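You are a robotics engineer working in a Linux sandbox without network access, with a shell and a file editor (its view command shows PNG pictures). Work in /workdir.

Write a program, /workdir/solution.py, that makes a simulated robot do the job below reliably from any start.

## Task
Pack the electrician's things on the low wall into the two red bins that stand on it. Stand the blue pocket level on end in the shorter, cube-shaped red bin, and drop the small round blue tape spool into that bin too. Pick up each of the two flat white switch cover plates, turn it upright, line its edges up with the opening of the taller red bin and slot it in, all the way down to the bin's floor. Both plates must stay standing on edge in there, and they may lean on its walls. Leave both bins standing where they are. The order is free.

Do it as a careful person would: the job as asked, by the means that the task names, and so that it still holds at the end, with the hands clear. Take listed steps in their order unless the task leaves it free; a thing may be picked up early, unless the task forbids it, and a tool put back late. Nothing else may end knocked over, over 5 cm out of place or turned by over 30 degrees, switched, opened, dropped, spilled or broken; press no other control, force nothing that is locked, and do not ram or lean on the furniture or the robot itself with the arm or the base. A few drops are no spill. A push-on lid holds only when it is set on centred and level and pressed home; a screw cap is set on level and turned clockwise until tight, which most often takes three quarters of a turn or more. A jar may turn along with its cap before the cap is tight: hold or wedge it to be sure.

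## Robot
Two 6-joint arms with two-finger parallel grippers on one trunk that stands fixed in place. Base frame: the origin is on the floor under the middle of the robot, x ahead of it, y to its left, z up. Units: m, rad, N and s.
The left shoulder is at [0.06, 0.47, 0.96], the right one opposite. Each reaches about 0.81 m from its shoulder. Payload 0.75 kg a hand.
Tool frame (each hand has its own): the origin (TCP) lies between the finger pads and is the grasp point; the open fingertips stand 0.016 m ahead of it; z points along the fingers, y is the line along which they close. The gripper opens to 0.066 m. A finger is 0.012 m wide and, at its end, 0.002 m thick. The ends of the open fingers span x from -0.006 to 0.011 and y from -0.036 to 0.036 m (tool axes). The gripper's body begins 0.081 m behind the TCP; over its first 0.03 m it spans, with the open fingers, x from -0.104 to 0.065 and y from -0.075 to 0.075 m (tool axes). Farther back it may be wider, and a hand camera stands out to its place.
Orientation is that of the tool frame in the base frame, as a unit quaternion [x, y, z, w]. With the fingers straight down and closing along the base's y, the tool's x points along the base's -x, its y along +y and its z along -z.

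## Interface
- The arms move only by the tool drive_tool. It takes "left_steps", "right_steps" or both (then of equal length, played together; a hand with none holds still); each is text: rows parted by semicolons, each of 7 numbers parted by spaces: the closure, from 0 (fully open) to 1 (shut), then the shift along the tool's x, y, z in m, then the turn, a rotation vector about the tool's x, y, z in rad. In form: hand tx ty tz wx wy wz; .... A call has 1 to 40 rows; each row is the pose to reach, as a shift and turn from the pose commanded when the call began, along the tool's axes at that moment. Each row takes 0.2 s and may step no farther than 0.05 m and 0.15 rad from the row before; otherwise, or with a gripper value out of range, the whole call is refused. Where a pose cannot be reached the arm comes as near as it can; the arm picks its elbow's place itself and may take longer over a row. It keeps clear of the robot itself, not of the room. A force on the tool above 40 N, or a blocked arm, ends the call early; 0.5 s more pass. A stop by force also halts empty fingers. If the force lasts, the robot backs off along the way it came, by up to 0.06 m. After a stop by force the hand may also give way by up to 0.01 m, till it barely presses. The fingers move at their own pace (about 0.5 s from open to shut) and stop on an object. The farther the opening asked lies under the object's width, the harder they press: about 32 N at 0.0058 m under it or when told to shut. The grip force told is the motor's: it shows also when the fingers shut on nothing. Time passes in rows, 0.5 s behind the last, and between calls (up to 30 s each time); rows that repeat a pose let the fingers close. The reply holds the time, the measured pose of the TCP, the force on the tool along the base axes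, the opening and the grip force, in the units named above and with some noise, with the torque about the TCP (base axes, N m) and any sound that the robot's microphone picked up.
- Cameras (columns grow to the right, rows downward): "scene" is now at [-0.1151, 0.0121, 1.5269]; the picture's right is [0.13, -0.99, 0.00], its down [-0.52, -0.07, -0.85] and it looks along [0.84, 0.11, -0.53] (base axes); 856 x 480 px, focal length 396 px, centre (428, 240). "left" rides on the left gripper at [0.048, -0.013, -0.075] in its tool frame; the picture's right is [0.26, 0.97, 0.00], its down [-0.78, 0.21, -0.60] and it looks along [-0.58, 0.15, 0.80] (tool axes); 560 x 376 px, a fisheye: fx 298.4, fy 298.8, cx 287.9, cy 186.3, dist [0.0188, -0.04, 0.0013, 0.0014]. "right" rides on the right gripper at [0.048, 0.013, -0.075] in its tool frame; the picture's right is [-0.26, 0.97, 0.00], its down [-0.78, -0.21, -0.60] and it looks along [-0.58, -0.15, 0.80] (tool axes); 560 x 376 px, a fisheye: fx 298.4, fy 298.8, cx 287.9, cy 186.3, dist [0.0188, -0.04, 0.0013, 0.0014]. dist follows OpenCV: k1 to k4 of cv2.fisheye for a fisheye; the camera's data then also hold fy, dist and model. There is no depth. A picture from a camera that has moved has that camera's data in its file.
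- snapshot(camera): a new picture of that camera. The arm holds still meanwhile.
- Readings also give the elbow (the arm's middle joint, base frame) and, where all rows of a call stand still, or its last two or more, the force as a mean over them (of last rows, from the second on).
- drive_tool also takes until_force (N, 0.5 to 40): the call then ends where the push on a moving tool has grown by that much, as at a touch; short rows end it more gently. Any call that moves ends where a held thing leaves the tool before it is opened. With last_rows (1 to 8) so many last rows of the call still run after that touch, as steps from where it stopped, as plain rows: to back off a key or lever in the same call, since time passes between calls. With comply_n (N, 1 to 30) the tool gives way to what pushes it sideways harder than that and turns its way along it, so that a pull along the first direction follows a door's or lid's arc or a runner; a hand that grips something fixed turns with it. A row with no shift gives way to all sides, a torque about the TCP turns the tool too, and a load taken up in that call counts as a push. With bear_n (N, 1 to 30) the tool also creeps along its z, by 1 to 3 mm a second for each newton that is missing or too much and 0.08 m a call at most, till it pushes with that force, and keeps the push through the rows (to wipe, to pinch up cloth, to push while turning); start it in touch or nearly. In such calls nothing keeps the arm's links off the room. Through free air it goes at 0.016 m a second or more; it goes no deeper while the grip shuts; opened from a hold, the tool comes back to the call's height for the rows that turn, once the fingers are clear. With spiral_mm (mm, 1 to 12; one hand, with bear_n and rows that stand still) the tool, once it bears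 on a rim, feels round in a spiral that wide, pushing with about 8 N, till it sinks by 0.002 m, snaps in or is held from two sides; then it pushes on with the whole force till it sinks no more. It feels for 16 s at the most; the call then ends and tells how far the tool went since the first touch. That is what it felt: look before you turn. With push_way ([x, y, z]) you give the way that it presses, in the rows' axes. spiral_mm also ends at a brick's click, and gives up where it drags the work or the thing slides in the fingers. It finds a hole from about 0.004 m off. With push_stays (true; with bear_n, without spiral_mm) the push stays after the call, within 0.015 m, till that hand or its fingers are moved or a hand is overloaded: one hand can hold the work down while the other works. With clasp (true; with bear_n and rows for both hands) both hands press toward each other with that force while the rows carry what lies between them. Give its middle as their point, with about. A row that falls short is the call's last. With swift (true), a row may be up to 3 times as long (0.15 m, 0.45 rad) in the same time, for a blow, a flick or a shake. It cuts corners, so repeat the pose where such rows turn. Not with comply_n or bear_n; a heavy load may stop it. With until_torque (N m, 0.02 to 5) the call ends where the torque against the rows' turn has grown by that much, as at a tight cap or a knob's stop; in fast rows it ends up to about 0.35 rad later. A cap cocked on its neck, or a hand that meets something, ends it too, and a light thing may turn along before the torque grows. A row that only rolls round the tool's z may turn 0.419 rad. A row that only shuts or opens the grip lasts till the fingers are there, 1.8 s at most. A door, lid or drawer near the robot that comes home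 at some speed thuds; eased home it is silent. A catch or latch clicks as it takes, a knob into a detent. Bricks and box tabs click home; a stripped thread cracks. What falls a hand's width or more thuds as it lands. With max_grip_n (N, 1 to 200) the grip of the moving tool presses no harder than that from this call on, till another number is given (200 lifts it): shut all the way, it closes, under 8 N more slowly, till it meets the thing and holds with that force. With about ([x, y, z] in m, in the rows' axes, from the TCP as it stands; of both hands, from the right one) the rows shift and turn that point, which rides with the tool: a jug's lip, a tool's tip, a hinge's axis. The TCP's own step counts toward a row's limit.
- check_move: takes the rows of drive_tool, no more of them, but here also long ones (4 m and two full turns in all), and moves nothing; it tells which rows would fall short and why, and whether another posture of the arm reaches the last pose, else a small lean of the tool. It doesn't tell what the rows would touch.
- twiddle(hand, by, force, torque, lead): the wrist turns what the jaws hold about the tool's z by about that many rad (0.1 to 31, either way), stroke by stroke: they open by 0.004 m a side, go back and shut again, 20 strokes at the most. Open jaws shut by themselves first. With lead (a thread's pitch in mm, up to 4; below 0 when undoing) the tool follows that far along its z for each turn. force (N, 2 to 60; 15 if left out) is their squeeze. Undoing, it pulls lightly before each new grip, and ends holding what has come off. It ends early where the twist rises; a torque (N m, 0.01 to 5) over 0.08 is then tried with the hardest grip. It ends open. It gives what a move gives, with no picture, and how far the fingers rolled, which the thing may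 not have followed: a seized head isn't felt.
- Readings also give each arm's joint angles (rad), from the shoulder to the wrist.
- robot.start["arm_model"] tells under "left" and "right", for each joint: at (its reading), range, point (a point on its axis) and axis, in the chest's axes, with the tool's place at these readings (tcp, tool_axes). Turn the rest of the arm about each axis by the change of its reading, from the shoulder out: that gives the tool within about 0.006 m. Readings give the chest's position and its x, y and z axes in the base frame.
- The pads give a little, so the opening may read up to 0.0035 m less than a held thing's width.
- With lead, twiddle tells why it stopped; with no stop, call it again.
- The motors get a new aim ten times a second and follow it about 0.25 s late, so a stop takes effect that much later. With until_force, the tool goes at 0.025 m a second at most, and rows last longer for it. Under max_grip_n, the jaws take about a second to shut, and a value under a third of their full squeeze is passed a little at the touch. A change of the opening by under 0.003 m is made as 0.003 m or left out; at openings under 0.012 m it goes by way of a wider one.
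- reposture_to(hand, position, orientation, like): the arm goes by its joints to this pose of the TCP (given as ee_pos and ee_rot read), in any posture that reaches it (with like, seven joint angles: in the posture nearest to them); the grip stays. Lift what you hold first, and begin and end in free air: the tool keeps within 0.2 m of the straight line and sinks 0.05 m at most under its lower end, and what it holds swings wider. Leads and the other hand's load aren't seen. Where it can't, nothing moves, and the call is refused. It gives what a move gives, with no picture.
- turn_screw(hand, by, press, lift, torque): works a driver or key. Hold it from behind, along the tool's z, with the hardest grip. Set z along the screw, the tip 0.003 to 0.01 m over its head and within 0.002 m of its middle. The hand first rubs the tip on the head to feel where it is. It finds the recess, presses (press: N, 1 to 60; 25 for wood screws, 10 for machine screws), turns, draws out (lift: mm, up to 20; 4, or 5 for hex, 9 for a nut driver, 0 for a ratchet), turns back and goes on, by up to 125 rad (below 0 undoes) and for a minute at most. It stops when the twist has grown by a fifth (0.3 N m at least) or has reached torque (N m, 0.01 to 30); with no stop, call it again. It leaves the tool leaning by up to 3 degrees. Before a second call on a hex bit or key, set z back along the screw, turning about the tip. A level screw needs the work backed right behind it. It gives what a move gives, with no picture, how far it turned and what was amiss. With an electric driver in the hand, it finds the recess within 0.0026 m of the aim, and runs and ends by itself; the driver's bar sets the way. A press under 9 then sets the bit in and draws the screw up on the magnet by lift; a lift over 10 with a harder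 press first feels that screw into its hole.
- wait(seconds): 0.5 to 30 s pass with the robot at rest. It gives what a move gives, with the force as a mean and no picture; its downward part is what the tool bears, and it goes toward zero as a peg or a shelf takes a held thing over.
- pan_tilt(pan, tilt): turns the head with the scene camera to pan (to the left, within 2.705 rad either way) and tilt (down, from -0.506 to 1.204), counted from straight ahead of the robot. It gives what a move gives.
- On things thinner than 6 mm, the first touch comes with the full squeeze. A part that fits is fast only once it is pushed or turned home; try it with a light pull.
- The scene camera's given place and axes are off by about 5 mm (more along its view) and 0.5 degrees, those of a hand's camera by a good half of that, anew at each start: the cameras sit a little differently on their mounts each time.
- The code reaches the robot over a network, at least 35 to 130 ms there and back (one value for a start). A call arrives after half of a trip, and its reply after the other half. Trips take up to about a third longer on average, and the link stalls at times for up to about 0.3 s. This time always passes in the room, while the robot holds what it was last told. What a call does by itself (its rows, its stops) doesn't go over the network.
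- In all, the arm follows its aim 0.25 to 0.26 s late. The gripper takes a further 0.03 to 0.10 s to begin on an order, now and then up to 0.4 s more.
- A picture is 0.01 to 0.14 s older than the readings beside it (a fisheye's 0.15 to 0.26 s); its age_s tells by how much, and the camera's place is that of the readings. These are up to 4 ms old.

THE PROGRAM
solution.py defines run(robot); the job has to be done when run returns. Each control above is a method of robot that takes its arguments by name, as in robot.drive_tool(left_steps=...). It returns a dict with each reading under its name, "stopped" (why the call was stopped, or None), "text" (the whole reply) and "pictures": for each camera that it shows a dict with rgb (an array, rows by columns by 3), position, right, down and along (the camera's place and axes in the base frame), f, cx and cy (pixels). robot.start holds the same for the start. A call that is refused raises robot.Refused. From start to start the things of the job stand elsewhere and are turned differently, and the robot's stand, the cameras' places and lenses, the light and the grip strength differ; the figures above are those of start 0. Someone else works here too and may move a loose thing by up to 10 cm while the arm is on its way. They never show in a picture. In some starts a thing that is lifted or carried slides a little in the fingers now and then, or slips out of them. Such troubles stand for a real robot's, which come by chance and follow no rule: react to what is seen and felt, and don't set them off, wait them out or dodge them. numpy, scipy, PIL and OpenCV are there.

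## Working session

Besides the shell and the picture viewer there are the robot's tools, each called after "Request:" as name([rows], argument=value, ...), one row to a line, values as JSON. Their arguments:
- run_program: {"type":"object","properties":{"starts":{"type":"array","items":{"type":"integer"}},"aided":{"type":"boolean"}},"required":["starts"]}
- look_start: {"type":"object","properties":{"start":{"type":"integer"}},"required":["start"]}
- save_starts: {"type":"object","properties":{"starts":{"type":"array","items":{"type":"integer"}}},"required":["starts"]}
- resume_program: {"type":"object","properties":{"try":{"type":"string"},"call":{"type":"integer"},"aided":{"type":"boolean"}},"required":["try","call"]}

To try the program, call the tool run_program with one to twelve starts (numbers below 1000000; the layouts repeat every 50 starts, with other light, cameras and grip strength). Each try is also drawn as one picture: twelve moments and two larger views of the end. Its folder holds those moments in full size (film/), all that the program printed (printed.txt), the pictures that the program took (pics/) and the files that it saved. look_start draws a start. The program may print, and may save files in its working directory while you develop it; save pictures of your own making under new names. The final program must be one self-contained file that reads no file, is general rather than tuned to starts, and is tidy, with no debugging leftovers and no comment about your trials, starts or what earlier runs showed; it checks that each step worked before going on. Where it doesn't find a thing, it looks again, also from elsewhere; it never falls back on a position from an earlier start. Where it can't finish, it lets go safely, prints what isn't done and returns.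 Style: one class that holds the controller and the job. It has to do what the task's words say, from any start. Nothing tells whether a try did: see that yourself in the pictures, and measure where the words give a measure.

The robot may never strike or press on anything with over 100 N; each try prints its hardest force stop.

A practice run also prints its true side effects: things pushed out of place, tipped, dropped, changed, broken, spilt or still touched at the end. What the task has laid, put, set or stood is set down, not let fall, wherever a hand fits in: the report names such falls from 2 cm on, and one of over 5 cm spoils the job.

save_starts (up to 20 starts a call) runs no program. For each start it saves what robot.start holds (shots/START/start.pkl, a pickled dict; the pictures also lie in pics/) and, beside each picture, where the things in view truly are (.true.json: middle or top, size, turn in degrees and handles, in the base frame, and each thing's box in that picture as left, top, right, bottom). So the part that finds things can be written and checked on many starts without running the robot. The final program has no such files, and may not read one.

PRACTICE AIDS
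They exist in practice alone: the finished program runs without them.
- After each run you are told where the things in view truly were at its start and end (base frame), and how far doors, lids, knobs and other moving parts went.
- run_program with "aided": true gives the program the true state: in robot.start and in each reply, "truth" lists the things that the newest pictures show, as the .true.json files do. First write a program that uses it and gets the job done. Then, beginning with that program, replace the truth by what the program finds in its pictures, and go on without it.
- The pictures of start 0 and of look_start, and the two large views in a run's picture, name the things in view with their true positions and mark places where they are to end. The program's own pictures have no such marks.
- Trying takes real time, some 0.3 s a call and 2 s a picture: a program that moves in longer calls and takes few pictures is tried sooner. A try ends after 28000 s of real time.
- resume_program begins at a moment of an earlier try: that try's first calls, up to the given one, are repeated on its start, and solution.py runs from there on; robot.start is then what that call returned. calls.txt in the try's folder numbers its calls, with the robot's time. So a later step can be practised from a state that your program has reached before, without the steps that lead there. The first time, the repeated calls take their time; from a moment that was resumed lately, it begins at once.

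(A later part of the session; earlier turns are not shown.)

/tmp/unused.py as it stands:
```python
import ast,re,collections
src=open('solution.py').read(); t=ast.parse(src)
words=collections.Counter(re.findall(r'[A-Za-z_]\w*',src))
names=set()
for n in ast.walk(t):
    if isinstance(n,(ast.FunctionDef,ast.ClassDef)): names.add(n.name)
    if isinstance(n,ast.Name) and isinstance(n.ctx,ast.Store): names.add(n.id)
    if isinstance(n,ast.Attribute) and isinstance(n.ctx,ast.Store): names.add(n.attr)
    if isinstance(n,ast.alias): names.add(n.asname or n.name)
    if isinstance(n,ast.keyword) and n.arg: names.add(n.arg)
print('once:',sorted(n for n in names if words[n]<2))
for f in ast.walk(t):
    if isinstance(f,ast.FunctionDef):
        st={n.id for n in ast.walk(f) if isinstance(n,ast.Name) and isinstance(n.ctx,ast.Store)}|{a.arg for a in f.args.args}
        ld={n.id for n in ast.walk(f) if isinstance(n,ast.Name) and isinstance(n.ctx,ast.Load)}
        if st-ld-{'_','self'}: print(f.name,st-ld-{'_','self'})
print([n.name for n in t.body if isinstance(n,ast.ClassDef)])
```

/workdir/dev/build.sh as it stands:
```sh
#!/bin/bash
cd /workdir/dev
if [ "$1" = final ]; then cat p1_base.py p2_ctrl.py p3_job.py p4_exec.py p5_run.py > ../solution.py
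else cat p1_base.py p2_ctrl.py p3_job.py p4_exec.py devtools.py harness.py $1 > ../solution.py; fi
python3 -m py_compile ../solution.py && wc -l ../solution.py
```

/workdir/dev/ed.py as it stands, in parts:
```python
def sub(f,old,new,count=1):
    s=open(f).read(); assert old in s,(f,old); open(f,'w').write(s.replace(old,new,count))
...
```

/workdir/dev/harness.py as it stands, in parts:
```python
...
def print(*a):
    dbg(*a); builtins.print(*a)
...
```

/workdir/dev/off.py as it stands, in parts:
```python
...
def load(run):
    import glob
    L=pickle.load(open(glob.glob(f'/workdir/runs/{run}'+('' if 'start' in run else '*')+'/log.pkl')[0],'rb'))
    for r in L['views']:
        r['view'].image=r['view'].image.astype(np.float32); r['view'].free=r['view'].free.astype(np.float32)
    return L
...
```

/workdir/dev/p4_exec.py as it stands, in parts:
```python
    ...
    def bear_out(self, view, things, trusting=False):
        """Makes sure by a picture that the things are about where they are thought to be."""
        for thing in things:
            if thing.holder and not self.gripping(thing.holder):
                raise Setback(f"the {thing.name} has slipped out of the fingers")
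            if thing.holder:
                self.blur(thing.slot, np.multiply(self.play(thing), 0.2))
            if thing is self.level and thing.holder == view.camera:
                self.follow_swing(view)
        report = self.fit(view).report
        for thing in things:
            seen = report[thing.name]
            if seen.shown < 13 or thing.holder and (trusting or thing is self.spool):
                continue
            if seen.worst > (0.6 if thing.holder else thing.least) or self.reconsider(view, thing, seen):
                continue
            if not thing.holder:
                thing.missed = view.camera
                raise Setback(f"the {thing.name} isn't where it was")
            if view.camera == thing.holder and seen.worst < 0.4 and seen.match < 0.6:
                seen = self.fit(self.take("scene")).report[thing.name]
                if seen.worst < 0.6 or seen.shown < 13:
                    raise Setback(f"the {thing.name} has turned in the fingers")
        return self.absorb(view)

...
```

```bash
cd /workdir/dev; cat > t96.py <<'E'
import pickle,numpy as np
o=pickle.load(open('/tmp/plates_held.pkl','rb'))
err=np.array([np.linalg.norm(x[5]) for x in o]); sh=np.array([x[2] for x in o]); m=np.array([x[3] for x in o]); w=np.array([x[4] for x in o])
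print('err pct',np.percentile(err,[50,75,90,95,99,100]).round(1))
for lo,hi in((0,4),(4,8),(8,13),(13,25),(25,999)):
    k=(sh>=lo)&(sh<hi)
    print('shown',lo,hi,k.sum(),'big err',(k&(err>6)).sum())
    for a,b in((0,.1),(.1,.3),(.3,.6),(.6,1.1)):
        kk=k&(m>=a)&(m<b)
        if kk.sum(): print('    match',a,b,kk.sum(),'err',np.percentile(err[kk],[0,50,90,100]).round(1))
for x,e in zip(o,err):
    if e>6 or (4<=x[2]<13 and x[3]<.3): print(x[0],x[1:5],x[5],x[6:])
E
python3 t96.py
```

```text
err pct [ 2.4  4.2  6.8  8.8 12.1 21.2]
shown 0 4 22 big err 5
    match 0 0.1 22 err [ 0.   3.2  6.8 12.2]
shown 4 8 5 big err 1
    match 0 0.1 1 err [11. 11. 11. 11.]
    match 0.6 1.1 4 err [3.  3.4 3.7 3.7]
shown 8 13 70 big err 17
    match 0 0.1 4 err [ 9.7 12.1 16.5 17.7]
    match 0.1 0.3 4 err [ 8.3 10.3 11.4 11.7]
    match 0.3 0.6 2 err [6.4 7.2 7.9 8.1]
    match 0.6 1.1 60 err [ 1.   2.9  6.4 21.2]
shown 13 25 355 big err 50
    match 0 0.1 23 err [ 2.4  5.9 10.7 12.4]
    match 0.1 0.3 10 err [1.4 3.3 5.7 8.7]
    match 0.3 0.6 17 err [1.7 3.5 8.7 9.5]
    match 0.6 1.1 305 err [ 0.   2.4  6.1 14.3]
shown 25 999 300 big err 29
    match 0 0.1 6 err [2.2 7.9 8.9 9.3]
    match 0.1 0.3 5 err [1.7 4.2 7.9 8.3]
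    match 0.3 0.6 32 err [ 1.   3.7  8.3 11.2]
    match 0.6 1.1 257 err [ 0.   2.2  4.9 11. ]
033_start109 (40, 30, 0.91, 0.91) [-6. -4.  4.] (np.float64(1.086), 0.019)
033_start109 (58, 20, 0.95, 0.95) [-3. -1.  6.] (np.float64(1.059), 0.03)
033_start115 (51, 19, 0.98, 0.98) [-3. -2. -7.] (np.float64(0.977), 0.212)
033_start115 (52, 18, 0.88, 0.85) [6. 1. 3.] (np.float64(1.084), 0.019)
033_start115 (54, 0, 0.0, 0.0) [ 8. -2. -8.] (np.float64(1.085), 0.019)
033_start115 (56, 9, 0.29, 0.12) [ 7. -2. -4.] (np.float64(1.058), 0.015)
033_start115 (57, 19, 0.98, 0.98) [ 6. -3. -3.] (np.float64(0.997), 0.005)
033_start115 (85, 21, 0.95, 0.95) [-6. -6. -4.] (np.float64(0.977), 0.211)
033_start115 (86, 21, 0.97, 0.98) [ 6. -4.  6.] (np.float64(1.081), 0.026)
033_start115 (88, 9, 0.11, 0.05) [ 7. -2. -8.] (np.float64(1.086), 0.033)
033_start115 (90, 12, 0.23, 0.12) [ 7. -3. -6.] (np.float64(1.058), 0.029)
033_start115 (91, 22, 0.98, 0.98) [ 7. -3. -4.] (np.float64(1.002), 0.016)
033_start116 (33, 26, 0.0, 0.0) [ 1. -3.  8.] (np.float64(0.978), 0.211)
033_start116 (62, 16, 0.0, 0.0) [ 2. -2.  7.] (np.float64(0.974), 0.211)
033_start120 (61, 24, 0.03, 0.02) [10.  0.  2.] (np.float64(0.979), 0.211)
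033_start120 (63, 23, 0.96, 0.96) [-2.  2. -6.] (np.float64(1.085), 0.018)
033_start120 (102, 0, 0.0, 0.0) [ -7.  -0. -10.] (np.float64(1.082), 0.017)
033_start120 (106, 9, 0.87, 0.86) [-6. -1.  2.] (np.float64(1.057), 0.017)
033_start126 (84, 15, 0.55, 0.31) [-6. -5. -3.] (np.float64(0.977), 0.211)
033_start27 (71, 15, 0.0, 0.0) [-0.  1. 10.] (np.float64(1.089), 0.031)
033_start27 (74, 7, 0.0, 0.0) [ 0. -0. 11.] (np.float64(0.979), 0.211)
034_start129 (54, 21, 0.99, 0.99) [-7. -1. -9.] (np.float64(0.978), 0.211)
034_start129 (55, 21, 0.34, 0.15) [ 2. -3.  5.] (np.float64(1.085), 0.017)
034_start129 (83, 20, 0.99, 0.99) [-7. -5. -1.] (np.float64(0.978), 0.21)
034_start129 (84, 20, 0.98, 0.99) [-1. -8.  4.] (np.float64(1.083), 0.021)
034_start27 (49, 19, 0.97, 0.96) [-3.  5.  4.] (np.float64(0.977), 0.211)
034_start27 (50, 19, 0.09, 0.03) [-0.  1.  6.] (np.float64(1.089), 0.031)
034_start70 (71, 16, 0.0, 0.0) [9. 2. 6.] (np.float64(0.977), 0.211)
035_start151 (42, 17, 0.96, 0.98) [-2.  6. -6.] (np.float64(0.977), 0.21)
035_start151 (46, 17, 0.97, 0.99) [ 6. -0. -1.] (np.float64(1.003), 0.006)
035_start151 (65, 17, 0.61, 0.26) [-0. -3. -7.] (np.float64(0.976), 0.211)
035_start151 (69, 30, 0.51, 0.37) [ 4. -6. -7.] (np.float64(1.087), 0.043)
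035_start151 (71, 36, 0.44, 0.32) [-5.  3.  8.] (np.float64(1.084), 0.036)
035_start152 (63, 29, 0.8, 0.71) [-7.  1.  3.] (np.float64(1.083), 0.027)
035_start157 (75, 14, 0.0, 0.0) [-1. -6.  9.] (np.float64(1.085), 0.009)
035_start157 (82, 13, 0.0, 0.0) [-5. -3. 11.] (np.float64(1.087), 0.01)
035_start160 (68, 10, 0.63, 0.59) [-18. -10.   5.] (np.float64(0.978), 0.21)
035_start160 (71, 9, 0.0, 0.0) [-4.  1. 10.] (np.float64(1.089), 0.046)
036_start151 (44, 17, 0.96, 0.98) [-0.  6. -4.] (np.float64(0.977), 0.211)
036_start151 (48, 15, 0.99, 0.99) [ 6. -0. -1.] (np.float64(1.003), 0.007)
036_start151 (67, 17, 0.64, 0.3) [-4. -4. -9.] (np.float64(0.977), 0.21)
036_start151 (71, 27, 0.94, 0.93) [ 4. -5.  1.] (np.float64(1.085), 0.035)
036_start162 (79, 17, 0.93, 0.97) [-11.  -3.  -1.] (np.float64(0.978), 0.21)
036_start162 (80, 17, 0.97, 0.99) [-11.  -5.  -1.] (np.float64(1.083), 0.019)
036_start166 (63, 19, 0.96, 0.98) [-1. -1. -6.] (np.float64(1.079), 0.02)
036_start170 (48, 22, 0.97, 0.98) [-1. -0. -7.] (np.float64(1.081), 0.01)
036_start172 (37, 25, 0.27, 0.16) [ 2. -1.  8.] (np.float64(0.978), 0.211)
036_start172 (52, 27, 0.47, 0.33) [ 4. -1.  5.] (np.float64(0.977), 0.21)
036_start172 (54, 31, 0.96, 0.94) [-6.  1.  0.] (np.float64(1.086), 0.018)
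036_start172 (78, 30, 0.06, 0.03) [3. 0. 8.] (np.float64(0.977), 0.211)
036_start172 (80, 19, 0.93, 0.92) [-12.   0.   2.] (np.float64(1.086), 0.019)
036_start172 (92, 27, 0.47, 0.32) [ 7. -1.  4.] (np.float64(0.977), 0.211)
036_start172 (97, 26, 0.24, 0.14) [ 4. -1.  6.] (np.float64(0.98), 0.209)
036_start172 (104, 23, 0.43, 0.37) [ 6. -2.  0.] (np.float64(0.981), 0.209)
036_start172 (131, 16, 0.02, 0.01) [-5. -2.  4.] (np.float64(0.978), 0.21)
036_start172 (133, 21, 0.97, 0.98) [-5. -1. -4.] (np.float64(1.083), 0.02)
037_start167 (59, 22, 0.88, 0.82) [ 6. -0.  4.] (np.float64(0.977), 0.211)
037_start172 (78, 16, 0.0, 0.0) [ 6. -0.  3.] (np.float64(0.978), 0.21)
037_start172 (80, 10, 0.97, 0.98) [-7.  2. -3.] (np.float64(1.078), 0.02)
037_start174 (33, 27, 0.4, 0.37) [-8. -1.  2.] (np.float64(0.979), 0.21)
037_start174 (53, 49, 0.86, 0.62) [-8. -5. -3.] (np.float64(0.978), 0.21)
037_start174 (54, 47, 0.87, 0.84) [-1. -2.  6.] (np.float64(1.086), 0.026)
037_start175 (50, 34, 0.38, 0.17) [-1. -2. 11.] (np.float64(0.978), 0.21)
037_start178 (53, 72, 0.9, 0.45) [-6.  1. -2.] (np.float64(0.979), 0.209)
037_start179 (62, 24, 0.99, 0.98) [-10.  -2. -10.] (np.float64(0.978), 0.211)
037_start222 (44, 29, 0.0, 0.0) [4. 0. 6.] (np.float64(0.977), 0.21)
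037_start222 (69, 19, 0.0, 0.0) [4. 2. 6.] (np.float64(0.978), 0.21)
043_start83 (59, 36, 0.97, 0.97) [-4. -5. -4.] (np.float64(0.978), 0.21)
043_start85 (73, 13, 1.0, 1.0) [-1. -6.  3.] (np.float64(0.978), 0.21)
043_start85 (79, 11, 0.98, 0.98) [ 1. -4.  5.] (np.float64(1.006), 0.017)
043_start87 (33, 27, 0.0, 0.0) [ 7. -1.  6.] (np.float64(0.978), 0.211)
043_start88 (33, 27, 0.44, 0.26) [-2.  1.  8.] (np.float64(0.977), 0.21)
043_start89 (46, 20, 0.34, 0.14) [ 3. -1.  9.] (np.float64(1.084), 0.019)
043_start89 (52, 9, 0.99, 0.99) [ -0. -10.   4.] (np.float64(1.089), 0.034)
043_start89 (81, 15, 0.46, 0.23) [-3. -5. -7.] (np.float64(0.977), 0.211)
043_start89 (84, 24, 0.99, 0.99) [ 4. -6. -1.] (np.float64(1.085), 0.034)
044_start120 (49, 34, 0.98, 0.98) [-6. -0. -2.] (np.float64(1.085), 0.018)
044_start120 (86, 9, 0.1, 0.14) [ -4.  -0. -11.] (np.float64(1.082), 0.017)
044_start120 (88, 10, 0.4, 0.53) [-2. -1. -6.] (np.float64(1.054), 0.017)
044_start120 (89, 9, 0.44, 0.61) [-1. -0. -8.] (np.float64(1.001), 0.018)
044_start163 (45, 35, 0.86, 0.79) [-8.  3.  3.] (np.float64(1.087), 0.017)
044_start163 (47, 33, 0.95, 0.95) [-6.  1.  3.] (np.float64(1.061), 0.015)
044_start253 (42, 35, 0.75, 0.51) [-10.  -2.  -4.] (np.float64(0.978), 0.209)
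044_start253 (58, 15, 0.13, 0.05) [-6. -2. -6.] (np.float64(0.978), 0.211)
047_start105 (35, 33, 0.97, 0.97) [-5.  1. -5.] (np.float64(1.083), 0.009)
047_start105 (61, 15, 0.0, 0.0) [8. 0. 3.] (np.float64(0.978), 0.21)
047_start115 (60, 21, 0.98, 0.99) [-4. -3. -5.] (np.float64(0.978), 0.211)
047_start128 (48, 63, 0.68, 0.34) [ 4. -1.  8.] (np.float64(0.976), 0.211)
047_start29 (53, 12, 0.99, 0.99) [-7. -0. -2.] (np.float64(0.977), 0.211)
047_start29 (54, 12, 0.95, 0.95) [-4. -5.  1.] (np.float64(1.085), 0.017)
047_start29 (80, 19, 0.98, 0.98) [-11.  -5.   1.] (np.float64(0.979), 0.209)
047_start29 (81, 20, 0.98, 0.98) [ -3. -10.   7.] (np.float64(1.081), 0.022)
047_start29 (100, 14, 0.96, 0.97) [-2. -6.  6.] (np.float64(1.077), 0.02)
047_start90 (56, 54, 0.85, 0.84) [-6. -1. -1.] (np.float64(0.977), 0.211)
063_start163 (74, 12, 0.0, 0.0) [ 7. -3.  6.] (np.float64(1.085), 0.012)
063_start163 (76, 10, 0.0, 0.0) [-10.   9.  -0.] (np.float64(1.055), 0.012)
063_start163 (78, 12, 0.0, 0.0) [17. -5.  1.] (np.float64(0.98), 0.21)
063_start163 (80, 0, 0.0, 0.0) [3. 1. 6.] (np.float64(1.078), 0.019)
063_start163 (82, 0, 0.0, 0.0) [2. 1. 6.] (np.float64(1.052), 0.02)
063_start163 (83, 0, 0.0, 0.0) [3. 1. 6.] (np.float64(1.006), 0.017)
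063_start510 (33, 29, 0.98, 0.98) [-3. -1.  7.] (np.float64(0.977), 0.21)
063_start510 (34, 22, 0.96, 0.96) [-3.  0.  7.] (np.float64(1.085), 0.019)
```

```bash
cd /workdir/dev; cat ed.py; for f in p1_base p2_ctrl p3_job p4_exec; do cp $f.py bak/${f}_c13a.py; done
python3 - <<'E'
exec(open('ed.py').read())
sub('p4_exec.py','''            seen = report[thing.name]
            if seen.shown < 13 or thing.holder and (trusting or thing is self.spool):
''','''            seen, fewest = report[thing.name], 6 if thing.holder == view.camera else 13
            if seen.shown < fewest or thing.holder and (trusting or thing is self.spool):
''')
E
./build.sh final; cd ..; awk 'length>120' solution.py; python3 /tmp/unused.py; grep -n -i -E "debug|truth|start [0-9]|trial|open\(" solution.py
```

```text
def sub(f,old,new,count=1):
    s=open(f).read(); assert old in s,(f,old); open(f,'w').write(s.replace(old,new,count))
def cut(f,a,b,new):
    s=open(f).read(); i=s.index(a); j=s.index(b,i) if b else len(s); open(f,'w').write(s[:i]+new+s[j:])
2076 ../solution.py
once: ['__init__', 'max_grip_n', 'orientation', 'repeat', 'returnPoints']
['Setback', 'Packer']
```

Request:
run_program(starts=[517,519,520,522,523,524,525,526,530,531])

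```text
start 517: the program ran to its end; ended at 438 s after 352 calls; force stops 0; side effects: none; picture: runs/064_start517/film.png
truly, at the start (base frame, m): pocket level middle [0.576, 0.192, 0.883], turned -130.0 degrees; thread tape spool middle [0.546, -0.07, 0.878], turned -155.0 degrees; switch cover plate middle [0.557, -0.31, 0.875], turned 179.0 degrees; switch cover plate middle [0.56, -0.447, 0.875], turned -90.0 degrees; tall parts bin middle [0.586, -0.189, 0.939], turned 179.0 degrees
truly, at the end (base frame, m): pocket level middle [0.599, 0.32, 0.961], turned -35.0 degrees; parts bin top [0.571, 0.344, 0.876], turned 4.0 degrees; thread tape spool middle [0.554, 0.354, 0.882], turned -142.0 degrees; switch cover plate middle [0.582, -0.193, 0.933], turned 56.0 degrees; tall parts bin top [0.584, -0.189, 0.876], turned 180.0 degrees; switch cover plate middle [0.586, -0.177, 0.933], turned 88.0 degrees; bottle cap middle [0.575, -0.691, 1.162], turned -90.0 degrees; steel water bottle middle [0.575, -0.691, 0.997], turned -90.0 degrees; sealed wire nut pack middle [0.564, -0.576, 0.906], turned -100.0 degrees; shed door key middle [0.531, 0.619, 0.873], turned to -0.0 degrees (shut -22.0, open 22.0); key bunch middle [0.57, 0.557, 0.879], turned -90.0 degrees; side door key middle [0.57, 0.639, 0.873], turned to 0.0 degrees (shut -22.0, open 22.0)
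truly, parts that move: shed door key turns from -22 (shut) to 22 (open) degrees: -0 at the start, -0 to -0 on the way, -0 at the end; side door key turns from -22 (shut) to 22 (open) degrees: 0 at the start, 0 to 0 on the way, 0 at the end; front door key turns from -22 (shut) to 22 (open) degrees: 0 at the start, 0 to 0 on the way, 0 at the end

start 519: the program ran to its end; ended at 431 s after 339 calls; force stops 0; side effects: none; picture: runs/064_start519/film.png
truly, at the start (base frame, m): pocket level middle [0.529, 0.223, 0.883], turned 87.0 degrees; thread tape spool middle [0.535, -0.034, 0.878], turned -168.0 degrees; switch cover plate middle [0.55, -0.33, 0.875], turned -90.0 degrees; switch cover plate middle [0.56, -0.447, 0.875], turned -90.0 degrees; tall parts bin middle [0.559, -0.169, 0.939], turned 156.0 degrees
truly, at the end (base frame, m): pocket level middle [0.581, 0.38, 0.961], turned 137.0 degrees; parts bin top [0.551, 0.399, 0.876], turned 5.0 degrees; thread tape spool middle [0.542, 0.406, 0.882], turned -158.0 degrees; switch cover plate middle [0.555, -0.169, 0.933], turned -26.0 degrees; tall parts bin top [0.555, -0.167, 0.876], turned 158.0 degrees; switch cover plate middle [0.556, -0.155, 0.933], turned -120.0 degrees; bottle cap middle [0.575, -0.69, 1.162], turned -90.0 degrees; steel water bottle middle [0.575, -0.69, 0.997], turned -90.0 degrees; sealed wire nut pack middle [0.564, -0.576, 0.906], turned -100.0 degrees; shed door key middle [0.531, 0.619, 0.873], turned to -0.0 degrees (shut -22.0, open 22.0); parts bin middle [0.551, 0.399, 0.919], turned 5.0 degrees; key bunch middle [0.57, 0.557, 0.879], turned -90.0 degrees; side door key middle [0.57, 0.639, 0.873], turned to 0.0 degrees (shut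 -22.0, open 22.0)
truly, parts that move: shed door key turns from -22 (shut) to 22 (open) degrees: -0 at the start, -0 to -0 on the way, -0 at the end; side door key turns from -22 (shut) to 22 (open) degrees: 0 at the start, 0 to 0 on the way, 0 at the end; front door key turns from -22 (shut) to 22 (open) degrees: 0 at the start, 0 to 0 on the way, 0 at the end

start 520: the program ran to its end; ended at 437 s after 343 calls; force stops 0; side effects: none; picture: runs/064_start520/film.png
truly, at the start (base frame, m): pocket level middle [0.556, 0.284, 0.883], turned -93.0 degrees; thread tape spool middle [0.567, 0.056, 0.878], turned -144.0 degrees; switch cover plate middle [0.545, -0.298, 0.875], turned 90.0 degrees; switch cover plate middle [0.56, -0.447, 0.875], turned -90.0 degrees; bottle cap middle [0.575, -0.69, 1.162], turned -90.0 degrees; sealed wire nut pack middle [0.564, -0.576, 0.906], turned -100.0 degrees; steel water bottle middle [0.575, -0.69, 0.997], turned -90.0 degrees; shed door key middle [0.531, 0.619, 0.873], turned to -0.0 degrees (shut -22.0, open 22.0); side door key middle [0.57, 0.639, 0.873], turned to 0.0 degrees (shut -22.0, open 22.0); key bunch middle [0.57, 0.557, 0.879], turned -90.0 degrees
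truly, at the end (base frame, m): pocket level middle [0.609, 0.417, 0.961], turned -36.0 degrees; parts bin top [0.584, 0.439, 0.876], turned -179.0 degrees; thread tape spool middle [0.57, 0.449, 0.882], turned -155.0 degrees; switch cover plate middle [0.564, -0.103, 0.933], turned 155.0 degrees; tall parts bin top [0.563, -0.102, 0.876], turned -78.0 degrees; switch cover plate middle [0.566, -0.115, 0.933], turned -85.0 degrees; bottle cap middle [0.575, -0.69, 1.162], turned -90.0 degrees; steel water bottle middle [0.575, -0.69, 0.997], turned -90.0 degrees; sealed wire nut pack middle [0.564, -0.576, 0.906], turned -100.0 degrees; shed door key middle [0.531, 0.619, 0.873], turned to -0.0 degrees (shut -22.0, open 22.0); key bunch middle [0.57, 0.557, 0.879], turned -90.0 degrees; parts bin middle [0.584, 0.439, 0.919], turned -179.0 degrees; side door key middle [0.57, 0.639, 0.873], turned to 0.0 degrees (shut -22.0, open 22.0)
truly, parts that move: shed door key turns from -22 (shut) to 22 (open) degrees: -0 at the start, -0 to -0 on the way, -0 at the end; side door key turns from -22 (shut) to 22 (open) degrees: 0 at the start, 0 to 0 on the way, 0 at the end; front door key turns from -22 (shut) to 22 (open) degrees: 0 at the start, 0 to 0 on the way, 0 at the end

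start 522: the program ran to its end; ended at 445 s after 356 calls; force stops 0; side effects: none; picture: runs/064_start522/film.png
truly, at the start (base frame, m): pocket level middle [0.555, 0.202, 0.883], turned 58.0 degrees; thread tape spool middle [0.574, 0.037, 0.878], turned -86.0 degrees; switch cover plate middle [0.555, -0.291, 0.875], turned -100.0 degrees; switch cover plate middle [0.56, -0.447, 0.875], turned -90.0 degrees; tall parts bin middle [0.566, -0.138, 0.939], turned 109.0 degrees
truly, at the end (base frame, m): pocket level middle [0.609, 0.365, 0.961], turned -146.0 degrees; parts bin top [0.573, 0.366, 0.876], turned 40.0 degrees; thread tape spool middle [0.559, 0.367, 0.882], turned -50.0 degrees; switch cover plate middle [0.567, -0.141, 0.933], turned -118.0 degrees; tall parts bin top [0.566, -0.138, 0.876], turned 109.0 degrees; switch cover plate middle [0.564, -0.127, 0.933], turned -65.0 degrees; bottle cap middle [0.575, -0.691, 1.162], turned -90.0 degrees; steel water bottle middle [0.575, -0.691, 0.997], turned -90.0 degrees; sealed wire nut pack middle [0.564, -0.576, 0.906], turned -100.0 degrees; shed door key middle [0.531, 0.619, 0.873], turned to -0.0 degrees (shut -22.0, open 22.0); key bunch middle [0.57, 0.557, 0.879], turned -90.0 degrees; side door key middle [0.57, 0.639, 0.873], turned to 0.0 degrees (shut -22.0, open 22.0); parts bin middle [0.573, 0.366, 0.919], turned 40.0 degrees
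truly, parts that move: shed door key turns from -22 (shut) to 22 (open) degrees: -0 at the start, -0 to -0 on the way, -0 at the end; side door key turns from -22 (shut) to 22 (open) degrees: 0 at the start, 0 to 0 on the way, 0 at the end; front door key turns from -22 (shut) to 22 (open) degrees: 0 at the start, 0 to 0 on the way, 0 at the end
Setback: the level has turned in the fingers
Setback: the level has turned in the fingers

start 523: the program ran to its end; ended at 381 s after 307 calls; force stops 0; side effects: none; picture: runs/064_start523/film.png
truly, at the start (base frame, m): pocket level middle [0.575, 0.262, 0.883], turned 106.0 degrees; thread tape spool middle [0.56, -0.038, 0.878], turned -164.0 degrees; switch cover plate middle [0.55, -0.33, 0.875], turned -90.0 degrees; switch cover plate middle [0.56, -0.447, 0.875], turned -90.0 degrees; tall parts bin middle [0.554, -0.196, 0.939], turned 78.0 degrees
truly, at the end (base frame, m): pocket level middle [0.595, 0.396, 0.961], turned -48.0 degrees; parts bin top [0.57, 0.42, 0.876], turned -90.0 degrees; thread tape spool middle [0.554, 0.411, 0.882], turned -109.0 degrees; switch cover plate middle [0.553, -0.193, 0.933], turned -25.0 degrees; tall parts bin top [0.555, -0.193, 0.876], turned 78.0 degrees; switch cover plate middle [0.571, -0.192, 0.933], turned -11.0 degrees; bottle cap middle [0.575, -0.69, 1.162], turned -90.0 degrees; steel water bottle middle [0.575, -0.69, 0.997], turned -90.0 degrees; sealed wire nut pack middle [0.568, -0.576, 0.906], turned -104.0 degrees; shed door key middle [0.531, 0.619, 0.873], turned to -0.0 degrees (shut -22.0, open 22.0); parts bin middle [0.57, 0.42, 0.919], turned -90.0 degrees; key bunch middle [0.57, 0.557, 0.879], turned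 -90.0 degrees; side door key middle [0.57, 0.639, 0.873], turned to 0.0 degrees (shut -22.0, open 22.0)
truly, parts that move: shed door key turns from -22 (shut) to 22 (open) degrees: -0 at the start, -0 to -0 on the way, -0 at the end; side door key turns from -22 (shut) to 22 (open) degrees: 0 at the start, 0 to 0 on the way, 0 at the end; front door key turns from -22 (shut) to 22 (open) degrees: 0 at the start, 0 to 0 on the way, 0 at the end

start 524: the program ran to its end; ended at 408 s after 316 calls; force stops 0; side effects: none; picture: runs/064_start524/film.png
truly, at the start (base frame, m): pocket level middle [0.588, 0.228, 0.883], turned -96.0 degrees; thread tape spool middle [0.592, 0.05, 0.878], turned 126.0 degrees; switch cover plate middle [0.558, -0.317, 0.875], turned 157.0 degrees; switch cover plate middle [0.56, -0.447, 0.875], turned -90.0 degrees; tall parts bin middle [0.562, -0.181, 0.939], turned -149.0 degrees; shed door key middle [0.531, 0.619, 0.873], turned to -0.0 degrees (shut -22.0, open 22.0); side door key middle [0.57, 0.639, 0.873], turned to 0.0 degrees (shut -22.0, open 22.0); key bunch middle [0.57, 0.557, 0.879], turned -90.0 degrees
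truly, at the end (base frame, m): pocket level middle [0.585, 0.393, 0.961], turned 136.0 degrees; parts bin top [0.558, 0.415, 0.876], turned 0.0 degrees; thread tape spool middle [0.548, 0.425, 0.882], turned 129.0 degrees; switch cover plate middle [0.566, -0.18, 0.933], turned 173.0 degrees; tall parts bin top [0.562, -0.181, 0.876], turned -149.0 degrees; switch cover plate middle [0.559, -0.166, 0.933], turned -52.0 degrees; bottle cap middle [0.575, -0.691, 1.162], turned -90.0 degrees; steel water bottle middle [0.575, -0.691, 0.997], turned -90.0 degrees; sealed wire nut pack middle [0.564, -0.576, 0.906], turned -100.0 degrees; shed door key middle [0.531, 0.619, 0.873], turned to -0.0 degrees (shut -22.0, open 22.0); parts bin middle [0.558, 0.415, 0.919], turned 0.0 degrees; key bunch middle [0.57, 0.557, 0.879], turned -90.0 degrees; side door key middle [0.57, 0.639, 0.873], turned to 0.0 degrees (shut -22.0, open 22.0)
truly, parts that move: shed door key turns from -22 (shut) to 22 (open) degrees: -0 at the start, -0 to -0 on the way, -0 at the end; side door key turns from -22 (shut) to 22 (open) degrees: 0 at the start, 0 to 0 on the way, 0 at the end; front door key turns from -22 (shut) to 22 (open) degrees: 0 at the start, 0 to 0 on the way, 0 at the end
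Setback: the first plate isn't where it was

start 525: the program ran to its end; ended at 443 s after 331 calls; force stops 0; side effects: none; picture: runs/064_start525/film.png
truly, at the start (base frame, m): pocket level middle [0.56, 0.247, 0.883], turned -82.0 degrees; thread tape spool middle [0.539, 0.116, 0.878], turned -95.0 degrees; switch cover plate middle [0.55, -0.33, 0.875], turned -90.0 degrees; switch cover plate middle [0.56, -0.447, 0.875], turned -90.0 degrees; tall parts bin middle [0.573, -0.192, 0.939], turned -145.0 degrees; shed door key middle [0.531, 0.619, 0.873], turned to -0.0 degrees (shut -22.0, open 22.0); side door key middle [0.57, 0.639, 0.873], turned to 0.0 degrees (shut -22.0, open 22.0); key bunch middle [0.57, 0.557, 0.879], turned -90.0 degrees
truly, at the end (base frame, m): pocket level middle [0.594, 0.397, 0.961], turned 38.0 degrees; parts bin top [0.562, 0.411, 0.876], turned -72.0 degrees; thread tape spool middle [0.55, 0.417, 0.882], turned -80.0 degrees; switch cover plate middle [0.579, -0.191, 0.933], turned 59.0 degrees; tall parts bin top [0.573, -0.192, 0.876], turned -145.0 degrees; switch cover plate middle [0.57, -0.178, 0.933], turned 128.0 degrees; bottle cap middle [0.575, -0.69, 1.162], turned -90.0 degrees; steel water bottle middle [0.575, -0.69, 0.997], turned -90.0 degrees; sealed wire nut pack middle [0.564, -0.576, 0.906], turned -100.0 degrees; shed door key middle [0.531, 0.619, 0.873], turned to -0.0 degrees (shut -22.0, open 22.0); parts bin middle [0.562, 0.411, 0.919], turned -72.0 degrees; key bunch middle [0.57, 0.557, 0.879], turned -90.0 degrees; side door key middle [0.57, 0.639, 0.873], turned to 0.0 degrees (shut -22.0, open 22.0)
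truly, parts that move: shed door key turns from -22 (shut) to 22 (open) degrees: -0 at the start, -0 to -0 on the way, -0 at the end; side door key turns from -22 (shut) to 22 (open) degrees: 0 at the start, 0 to 0 on the way, 0 at the end; front door key turns from -22 (shut) to 22 (open) degrees: 0 at the start, 0 to 0 on the way, 0 at the end

start 526: the program ran to its end; ended at 447 s after 365 calls; force stops 0; side effects: none; picture: runs/064_start526/film.png
truly, at the start (base frame, m): pocket level middle [0.567, 0.225, 0.883], turned -36.0 degrees; thread tape spool middle [0.548, 0.081, 0.878], turned 180.0 degrees; switch cover plate middle [0.574, -0.28, 0.875], turned 95.0 degrees; switch cover plate middle [0.56, -0.447, 0.875], turned -90.0 degrees; tall parts bin middle [0.577, -0.085, 0.939], turned 152.0 degrees; shed door key middle [0.531, 0.619, 0.873], turned to -0.0 degrees (shut -22.0, open 22.0); side door key middle [0.57, 0.639, 0.873], turned to 0.0 degrees (shut -22.0, open 22.0); key bunch middle [0.57, 0.557, 0.879], turned -90.0 degrees
truly, at the end (base frame, m): pocket level middle [0.538, 0.336, 0.961], turned 35.0 degrees; parts bin top [0.558, 0.366, 0.876], turned -162.0 degrees; thread tape spool middle [0.558, 0.378, 0.882], turned -123.0 degrees; switch cover plate middle [0.577, -0.084, 0.933], turned 86.0 degrees; switch cover plate middle [0.59, -0.09, 0.933], turned -33.0 degrees; bottle cap middle [0.575, -0.691, 1.162], turned -90.0 degrees; steel water bottle middle [0.575, -0.691, 0.997], turned -90.0 degrees; shed door key middle [0.531, 0.619, 0.873], turned to -0.0 degrees (shut -22.0, open 22.0); sealed wire nut pack middle [0.564, -0.576, 0.906], turned -100.0 degrees; key bunch middle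 [0.57, 0.557, 0.879], turned -90.0 degrees; parts bin middle [0.558, 0.366, 0.919], turned -162.0 degrees; side door key middle [0.57, 0.639, 0.873], turned to 0.0 degrees (shut -22.0, open 22.0)
truly, parts that move: shed door key turns from -22 (shut) to 22 (open) degrees: -0 at the start, -0 to -0 on the way, -0 at the end; side door key turns from -22 (shut) to 22 (open) degrees: 0 at the start, 0 to 0 on the way, 0 at the end; front door key turns from -22 (shut) to 22 (open) degrees: 0 at the start, 0 to 0 on the way, 0 at the end
Setback: the left arm was stopped: stopped in row 7 (left hand): the held thing left the tool; the commanded pose is now the measured one

start 530: the program ran to its end; ended at 431 s after 331 calls; force stops 0; side effects: none; picture: runs/064_start530/film.png
truly, at the start (base frame, m): pocket level middle [0.557, 0.18, 0.883], turned 100.0 degrees; thread tape spool middle [0.553, -0.05, 0.878], turned -22.0 degrees; switch cover plate middle [0.556, -0.365, 0.875], turned -178.0 degrees; switch cover plate middle [0.56, -0.497, 0.875], turned -90.0 degrees; shed door key middle [0.531, 0.569, 0.873], turned to -0.0 degrees (shut -22.0, open 22.0); tall parts bin middle [0.561, -0.223, 0.939], turned -85.0 degrees; side door key middle [0.57, 0.589, 0.873], turned to 0.0 degrees (shut -22.0, open 22.0); key bunch middle [0.57, 0.507, 0.879], turned -90.0 degrees; front door key middle [0.609, 0.569, 0.873], turned to 0.0 degrees (shut -22.0, open 22.0)
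truly, at the end (base frame, m): pocket level middle [0.598, 0.365, 0.961], turned 22.0 degrees; parts bin top [0.565, 0.356, 0.876], turned 148.0 degrees; thread tape spool middle [0.542, 0.351, 0.882], turned 54.0 degrees; switch cover plate middle [0.559, -0.222, 0.933], turned 45.0 degrees; tall parts bin top [0.561, -0.222, 0.876], turned -84.0 degrees; switch cover plate middle [0.569, -0.217, 0.933], turned 29.0 degrees; bottle cap middle [0.575, -0.741, 1.162], turned -90.0 degrees; shed door key middle [0.531, 0.569, 0.873], turned to -0.0 degrees (shut -22.0, open 22.0); sealed wire nut pack middle [0.561, -0.626, 0.906], turned -98.0 degrees; steel water bottle middle [0.575, -0.741, 0.997], turned -90.0 degrees; key bunch middle [0.57, 0.507, 0.879], turned -90.0 degrees; side door key middle [0.57, 0.589, 0.873], turned to 0.0 degrees (shut -22.0, open 22.0); parts bin middle [0.565, 0.356, 0.919], turned 148.0 degrees
truly, parts that move: shed door key turns from -22 (shut) to 22 (open) degrees: -0 at the start, -0 to -0 on the way, -0 at the end; side door key turns from -22 (shut) to 22 (open) degrees: 0 at the start, 0 to 0 on the way, 0 at the end; front door key turns from -22 (shut) to 22 (open) degrees: 0 at the start, 0 to 0 on the way, 0 at the end
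Setback: the level isn't where it was

start 531: the program ran to its end; ended at 394 s after 323 calls; force stops 0; side effects: none; picture: runs/064_start531/film.png
truly, at the start (base frame, m): pocket level middle [0.547, 0.246, 0.883], turned 92.0 degrees; thread tape spool middle [0.588, 0.085, 0.878], turned -59.0 degrees; switch cover plate middle [0.559, -0.266, 0.875], turned -75.0 degrees; switch cover plate middle [0.549, -0.415, 0.875], turned 94.0 degrees; bottle cap middle [0.575, -0.69, 1.162], turned -90.0 degrees; sealed wire nut pack middle [0.564, -0.576, 0.906], turned -100.0 degrees; steel water bottle middle [0.575, -0.69, 0.997], turned -90.0 degrees; shed door key middle [0.531, 0.619, 0.873], turned to -0.0 degrees (shut -22.0, open 22.0); side door key middle [0.57, 0.639, 0.873], turned to 0.0 degrees (shut -22.0, open 22.0); key bunch middle [0.57, 0.557, 0.879], turned -90.0 degrees
truly, at the end (base frame, m): pocket level middle [0.602, 0.427, 0.961], turned -32.0 degrees; parts bin top [0.569, 0.447, 0.876], turned 97.0 degrees; thread tape spool middle [0.552, 0.458, 0.882], turned -55.0 degrees; switch cover plate middle [0.566, -0.081, 0.933], turned -79.0 degrees; tall parts bin top [0.562, -0.08, 0.876], turned -168.0 degrees; bottle cap middle [0.575, -0.69, 1.162], turned -90.0 degrees; steel water bottle middle [0.575, -0.69, 0.997], turned -90.0 degrees; sealed wire nut pack middle [0.564, -0.576, 0.906], turned -100.0 degrees; shed door key middle [0.531, 0.619, 0.873], turned to -0.0 degrees (shut -22.0, open 22.0); parts bin middle [0.569, 0.447, 0.919], turned 97.0 degrees; key bunch middle [0.57, 0.557, 0.879], turned -90.0 degrees; side door key middle [0.57, 0.639, 0.873], turned to 0.0 degrees (shut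 -22.0, open 22.0)
truly, parts that move: shed door key turns from -22 (shut) to 22 (open) degrees: -0 at the start, -0 to -0 on the way, -0 at the end; side door key turns from -22 (shut) to 22 (open) degrees: 0 at the start, 0 to 0 on the way, 0 at the end; front door key turns from -22 (shut) to 22 (open) degrees: 0 at the start, 0 to 0 on the way, 0 at the end
```

```bash
cd /workdir/dev; cp ../solution.py bak/final_v4.py; for f in p1_base p2_ctrl p3_job p4_exec; do cp $f.py bak/${f}_c13.py; done; cat last.py; python3 last.py $(cd ../runs; ls -d 064_start*)
```

```text
import sys,glob,cv2,numpy as np,os
tiles=[]
for r in sys.argv[1:]:
    r,_,ns=r.partition(':')
    fs=sorted(glob.glob(f'/workdir/runs/{r}/pics/*_right.png'))
    sel=[f for f in fs if os.path.basename(f)[:3] in ns.split(',')] if ns else fs[-1:]
    for f in sel:
        im=cv2.imread(f); c=im[88:288,180:380]; c=cv2.resize(c,None,fx=2,fy=2,interpolation=cv2.INTER_CUBIC)
        c=(255*(c/255.)**0.6).astype(np.uint8)
        cv2.putText(c,r[-7:]+' '+os.path.basename(f)[:3],(4,16),0,0.55,(0,255,0),1); tiles.append(c)
while len(tiles)%3: tiles.append(tiles[0]*0)
cv2.imwrite('/tmp/a.png',np.vstack([np.hstack(tiles[i:i+3]) for i in range(0,len(tiles),3)]))
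```

View /tmp/a.png

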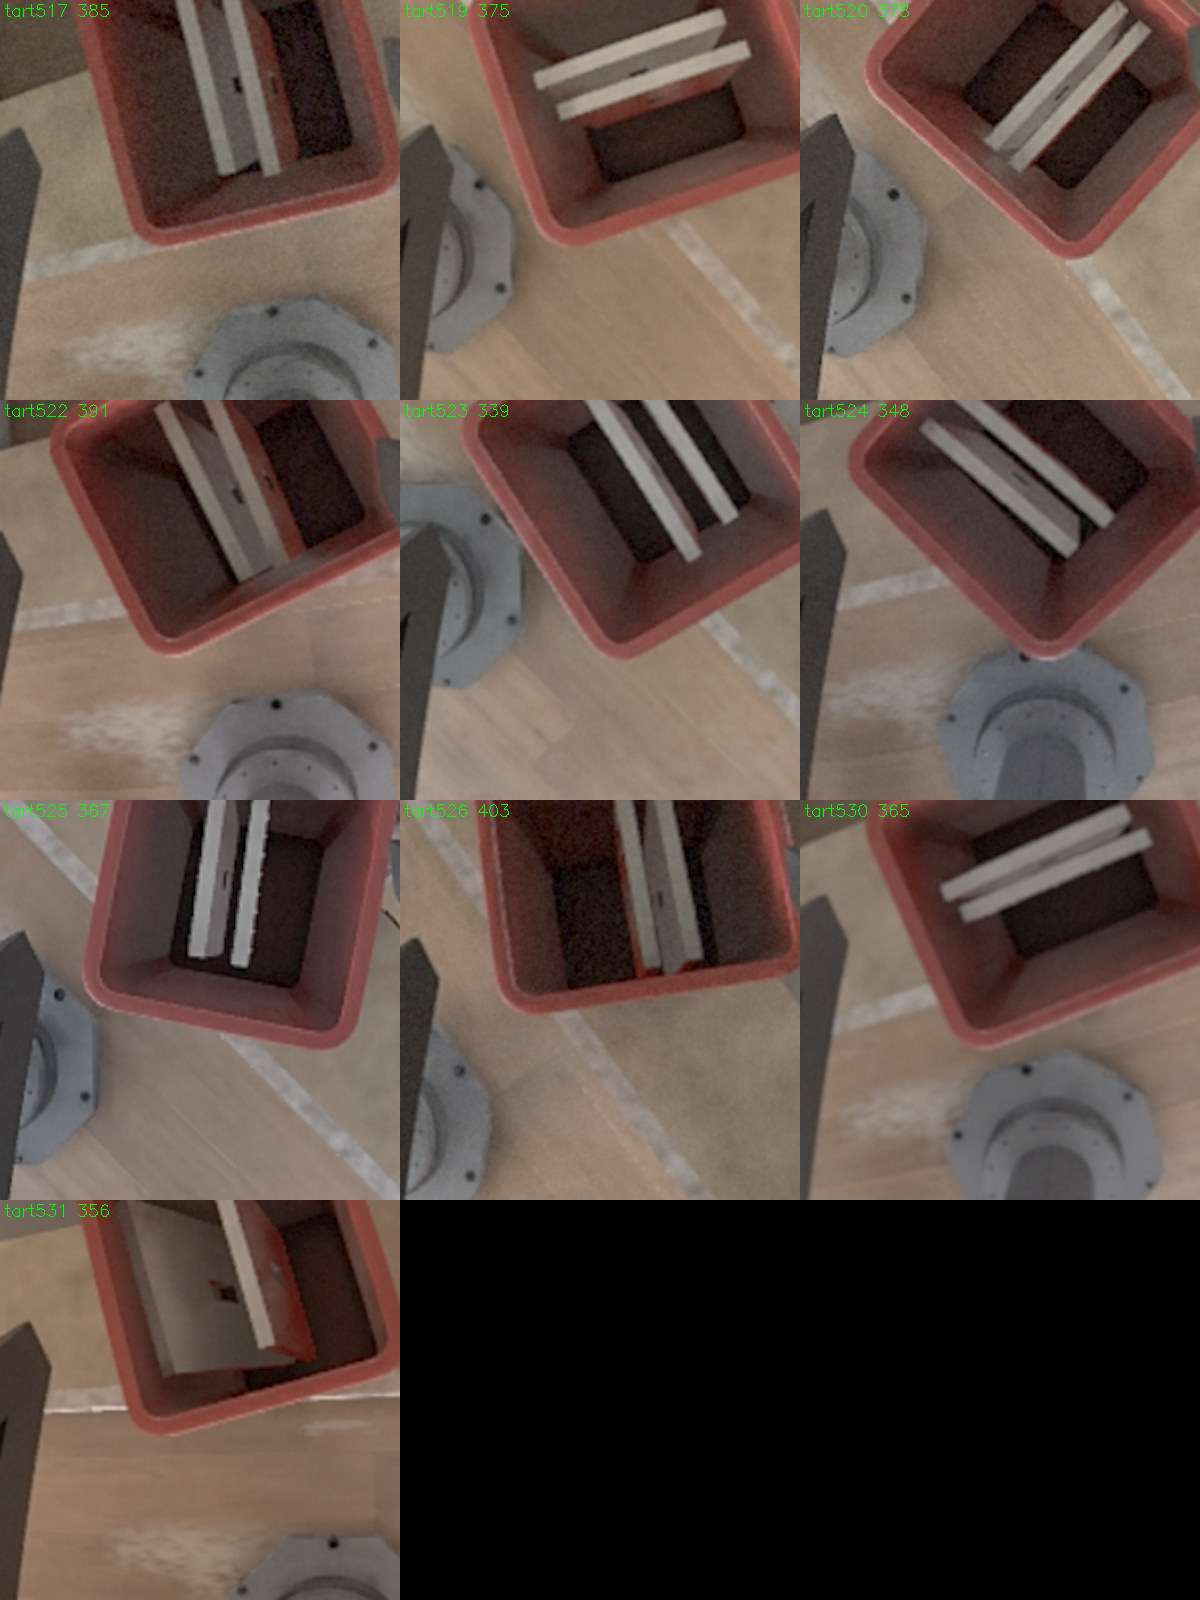

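View /workdir/runs/064_start526/film.png

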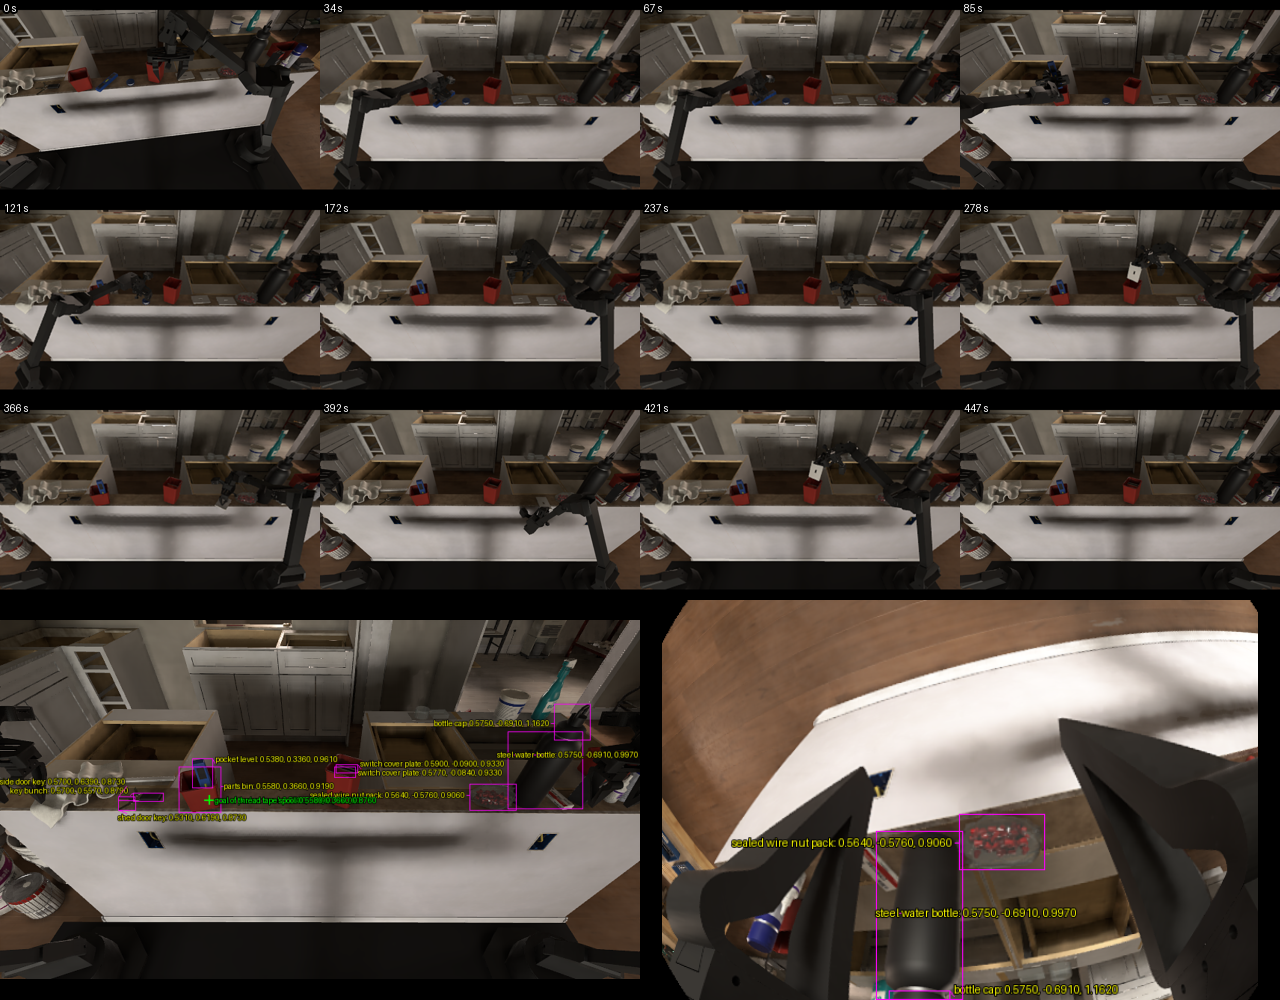

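```bash
cd /workdir/runs; for s in 526 522; do echo == $s; cat 064_start$s/printed.txt; ls 064_start$s/pics/*.png | xargs -n1 basename | head -40 | tr '\n' ' '; echo; done; grep -n -i -E "stop|left the" 064_start526/calls.txt | head
```

```text
== 526
Setback: the left arm was stopped: stopped in row 7 (left hand): the held thing left the tool; the commanded pose is now the measured one
000_left.png 000_right.png 000_scene.png 003_left.png 008_right.png 011_scene.png 016_left.png 019_left.png 025_left.png 029_left.png 032_left.png 037_left.png 048_scene.png 052_left.png 057_left.png 061_left.png 064_left.png 069_left.png 081_left.png 084_scene.png 088_left.png 092_left.png 109_left.png 115_left.png 119_left.png 122_left.png 128_left.png 138_left.png 143_left.png 158_left.png 167_right.png 171_right.png 175_right.png 178_right.png 181_right.png 186_right.png 189_right.png 192_right.png 196_right.png 200_right.png 
== 522
Setback: the level has turned in the fingers
Setback: the level has turned in the fingers
000_left.png 000_right.png 000_scene.png 004_left.png 009_right.png 013_scene.png 018_left.png 021_left.png 026_left.png 030_left.png 033_left.png 038_left.png 053_left.png 055_scene.png 061_scene.png 064_left.png 066_scene.png 072_scene.png 075_left.png 077_scene.png 080_left.png 082_scene.png 086_left.png 090_left.png 107_left.png 113_left.png 117_left.png 120_left.png 126_left.png 139_left.png 145_left.png 158_left.png 166_right.png 170_right.png 173_right.png 176_right.png 180_right.png 184_right.png 188_right.png 191_right.png xargs: basename: terminated by signal 13
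xargs: basename: terminated by signal 13
```

```bash
cd /workdir/runs/064_start522/pics; python3 - <<'E'
import cv2,numpy as np
t=[]
for n in ('038_left','053_left','064_left','075_left','080_left','090_left'):
    im=cv2.imread(n+'.png'); im=(255*(im/255.)**0.7).astype(np.uint8); cv2.putText(im,n,(5,20),0,.7,(0,255,255),2); t.append(im)
cv2.imwrite('/tmp/a.png',np.vstack([np.hstack(t[:3]),np.hstack(t[3:])]))
E
```

```text
(no output)
```

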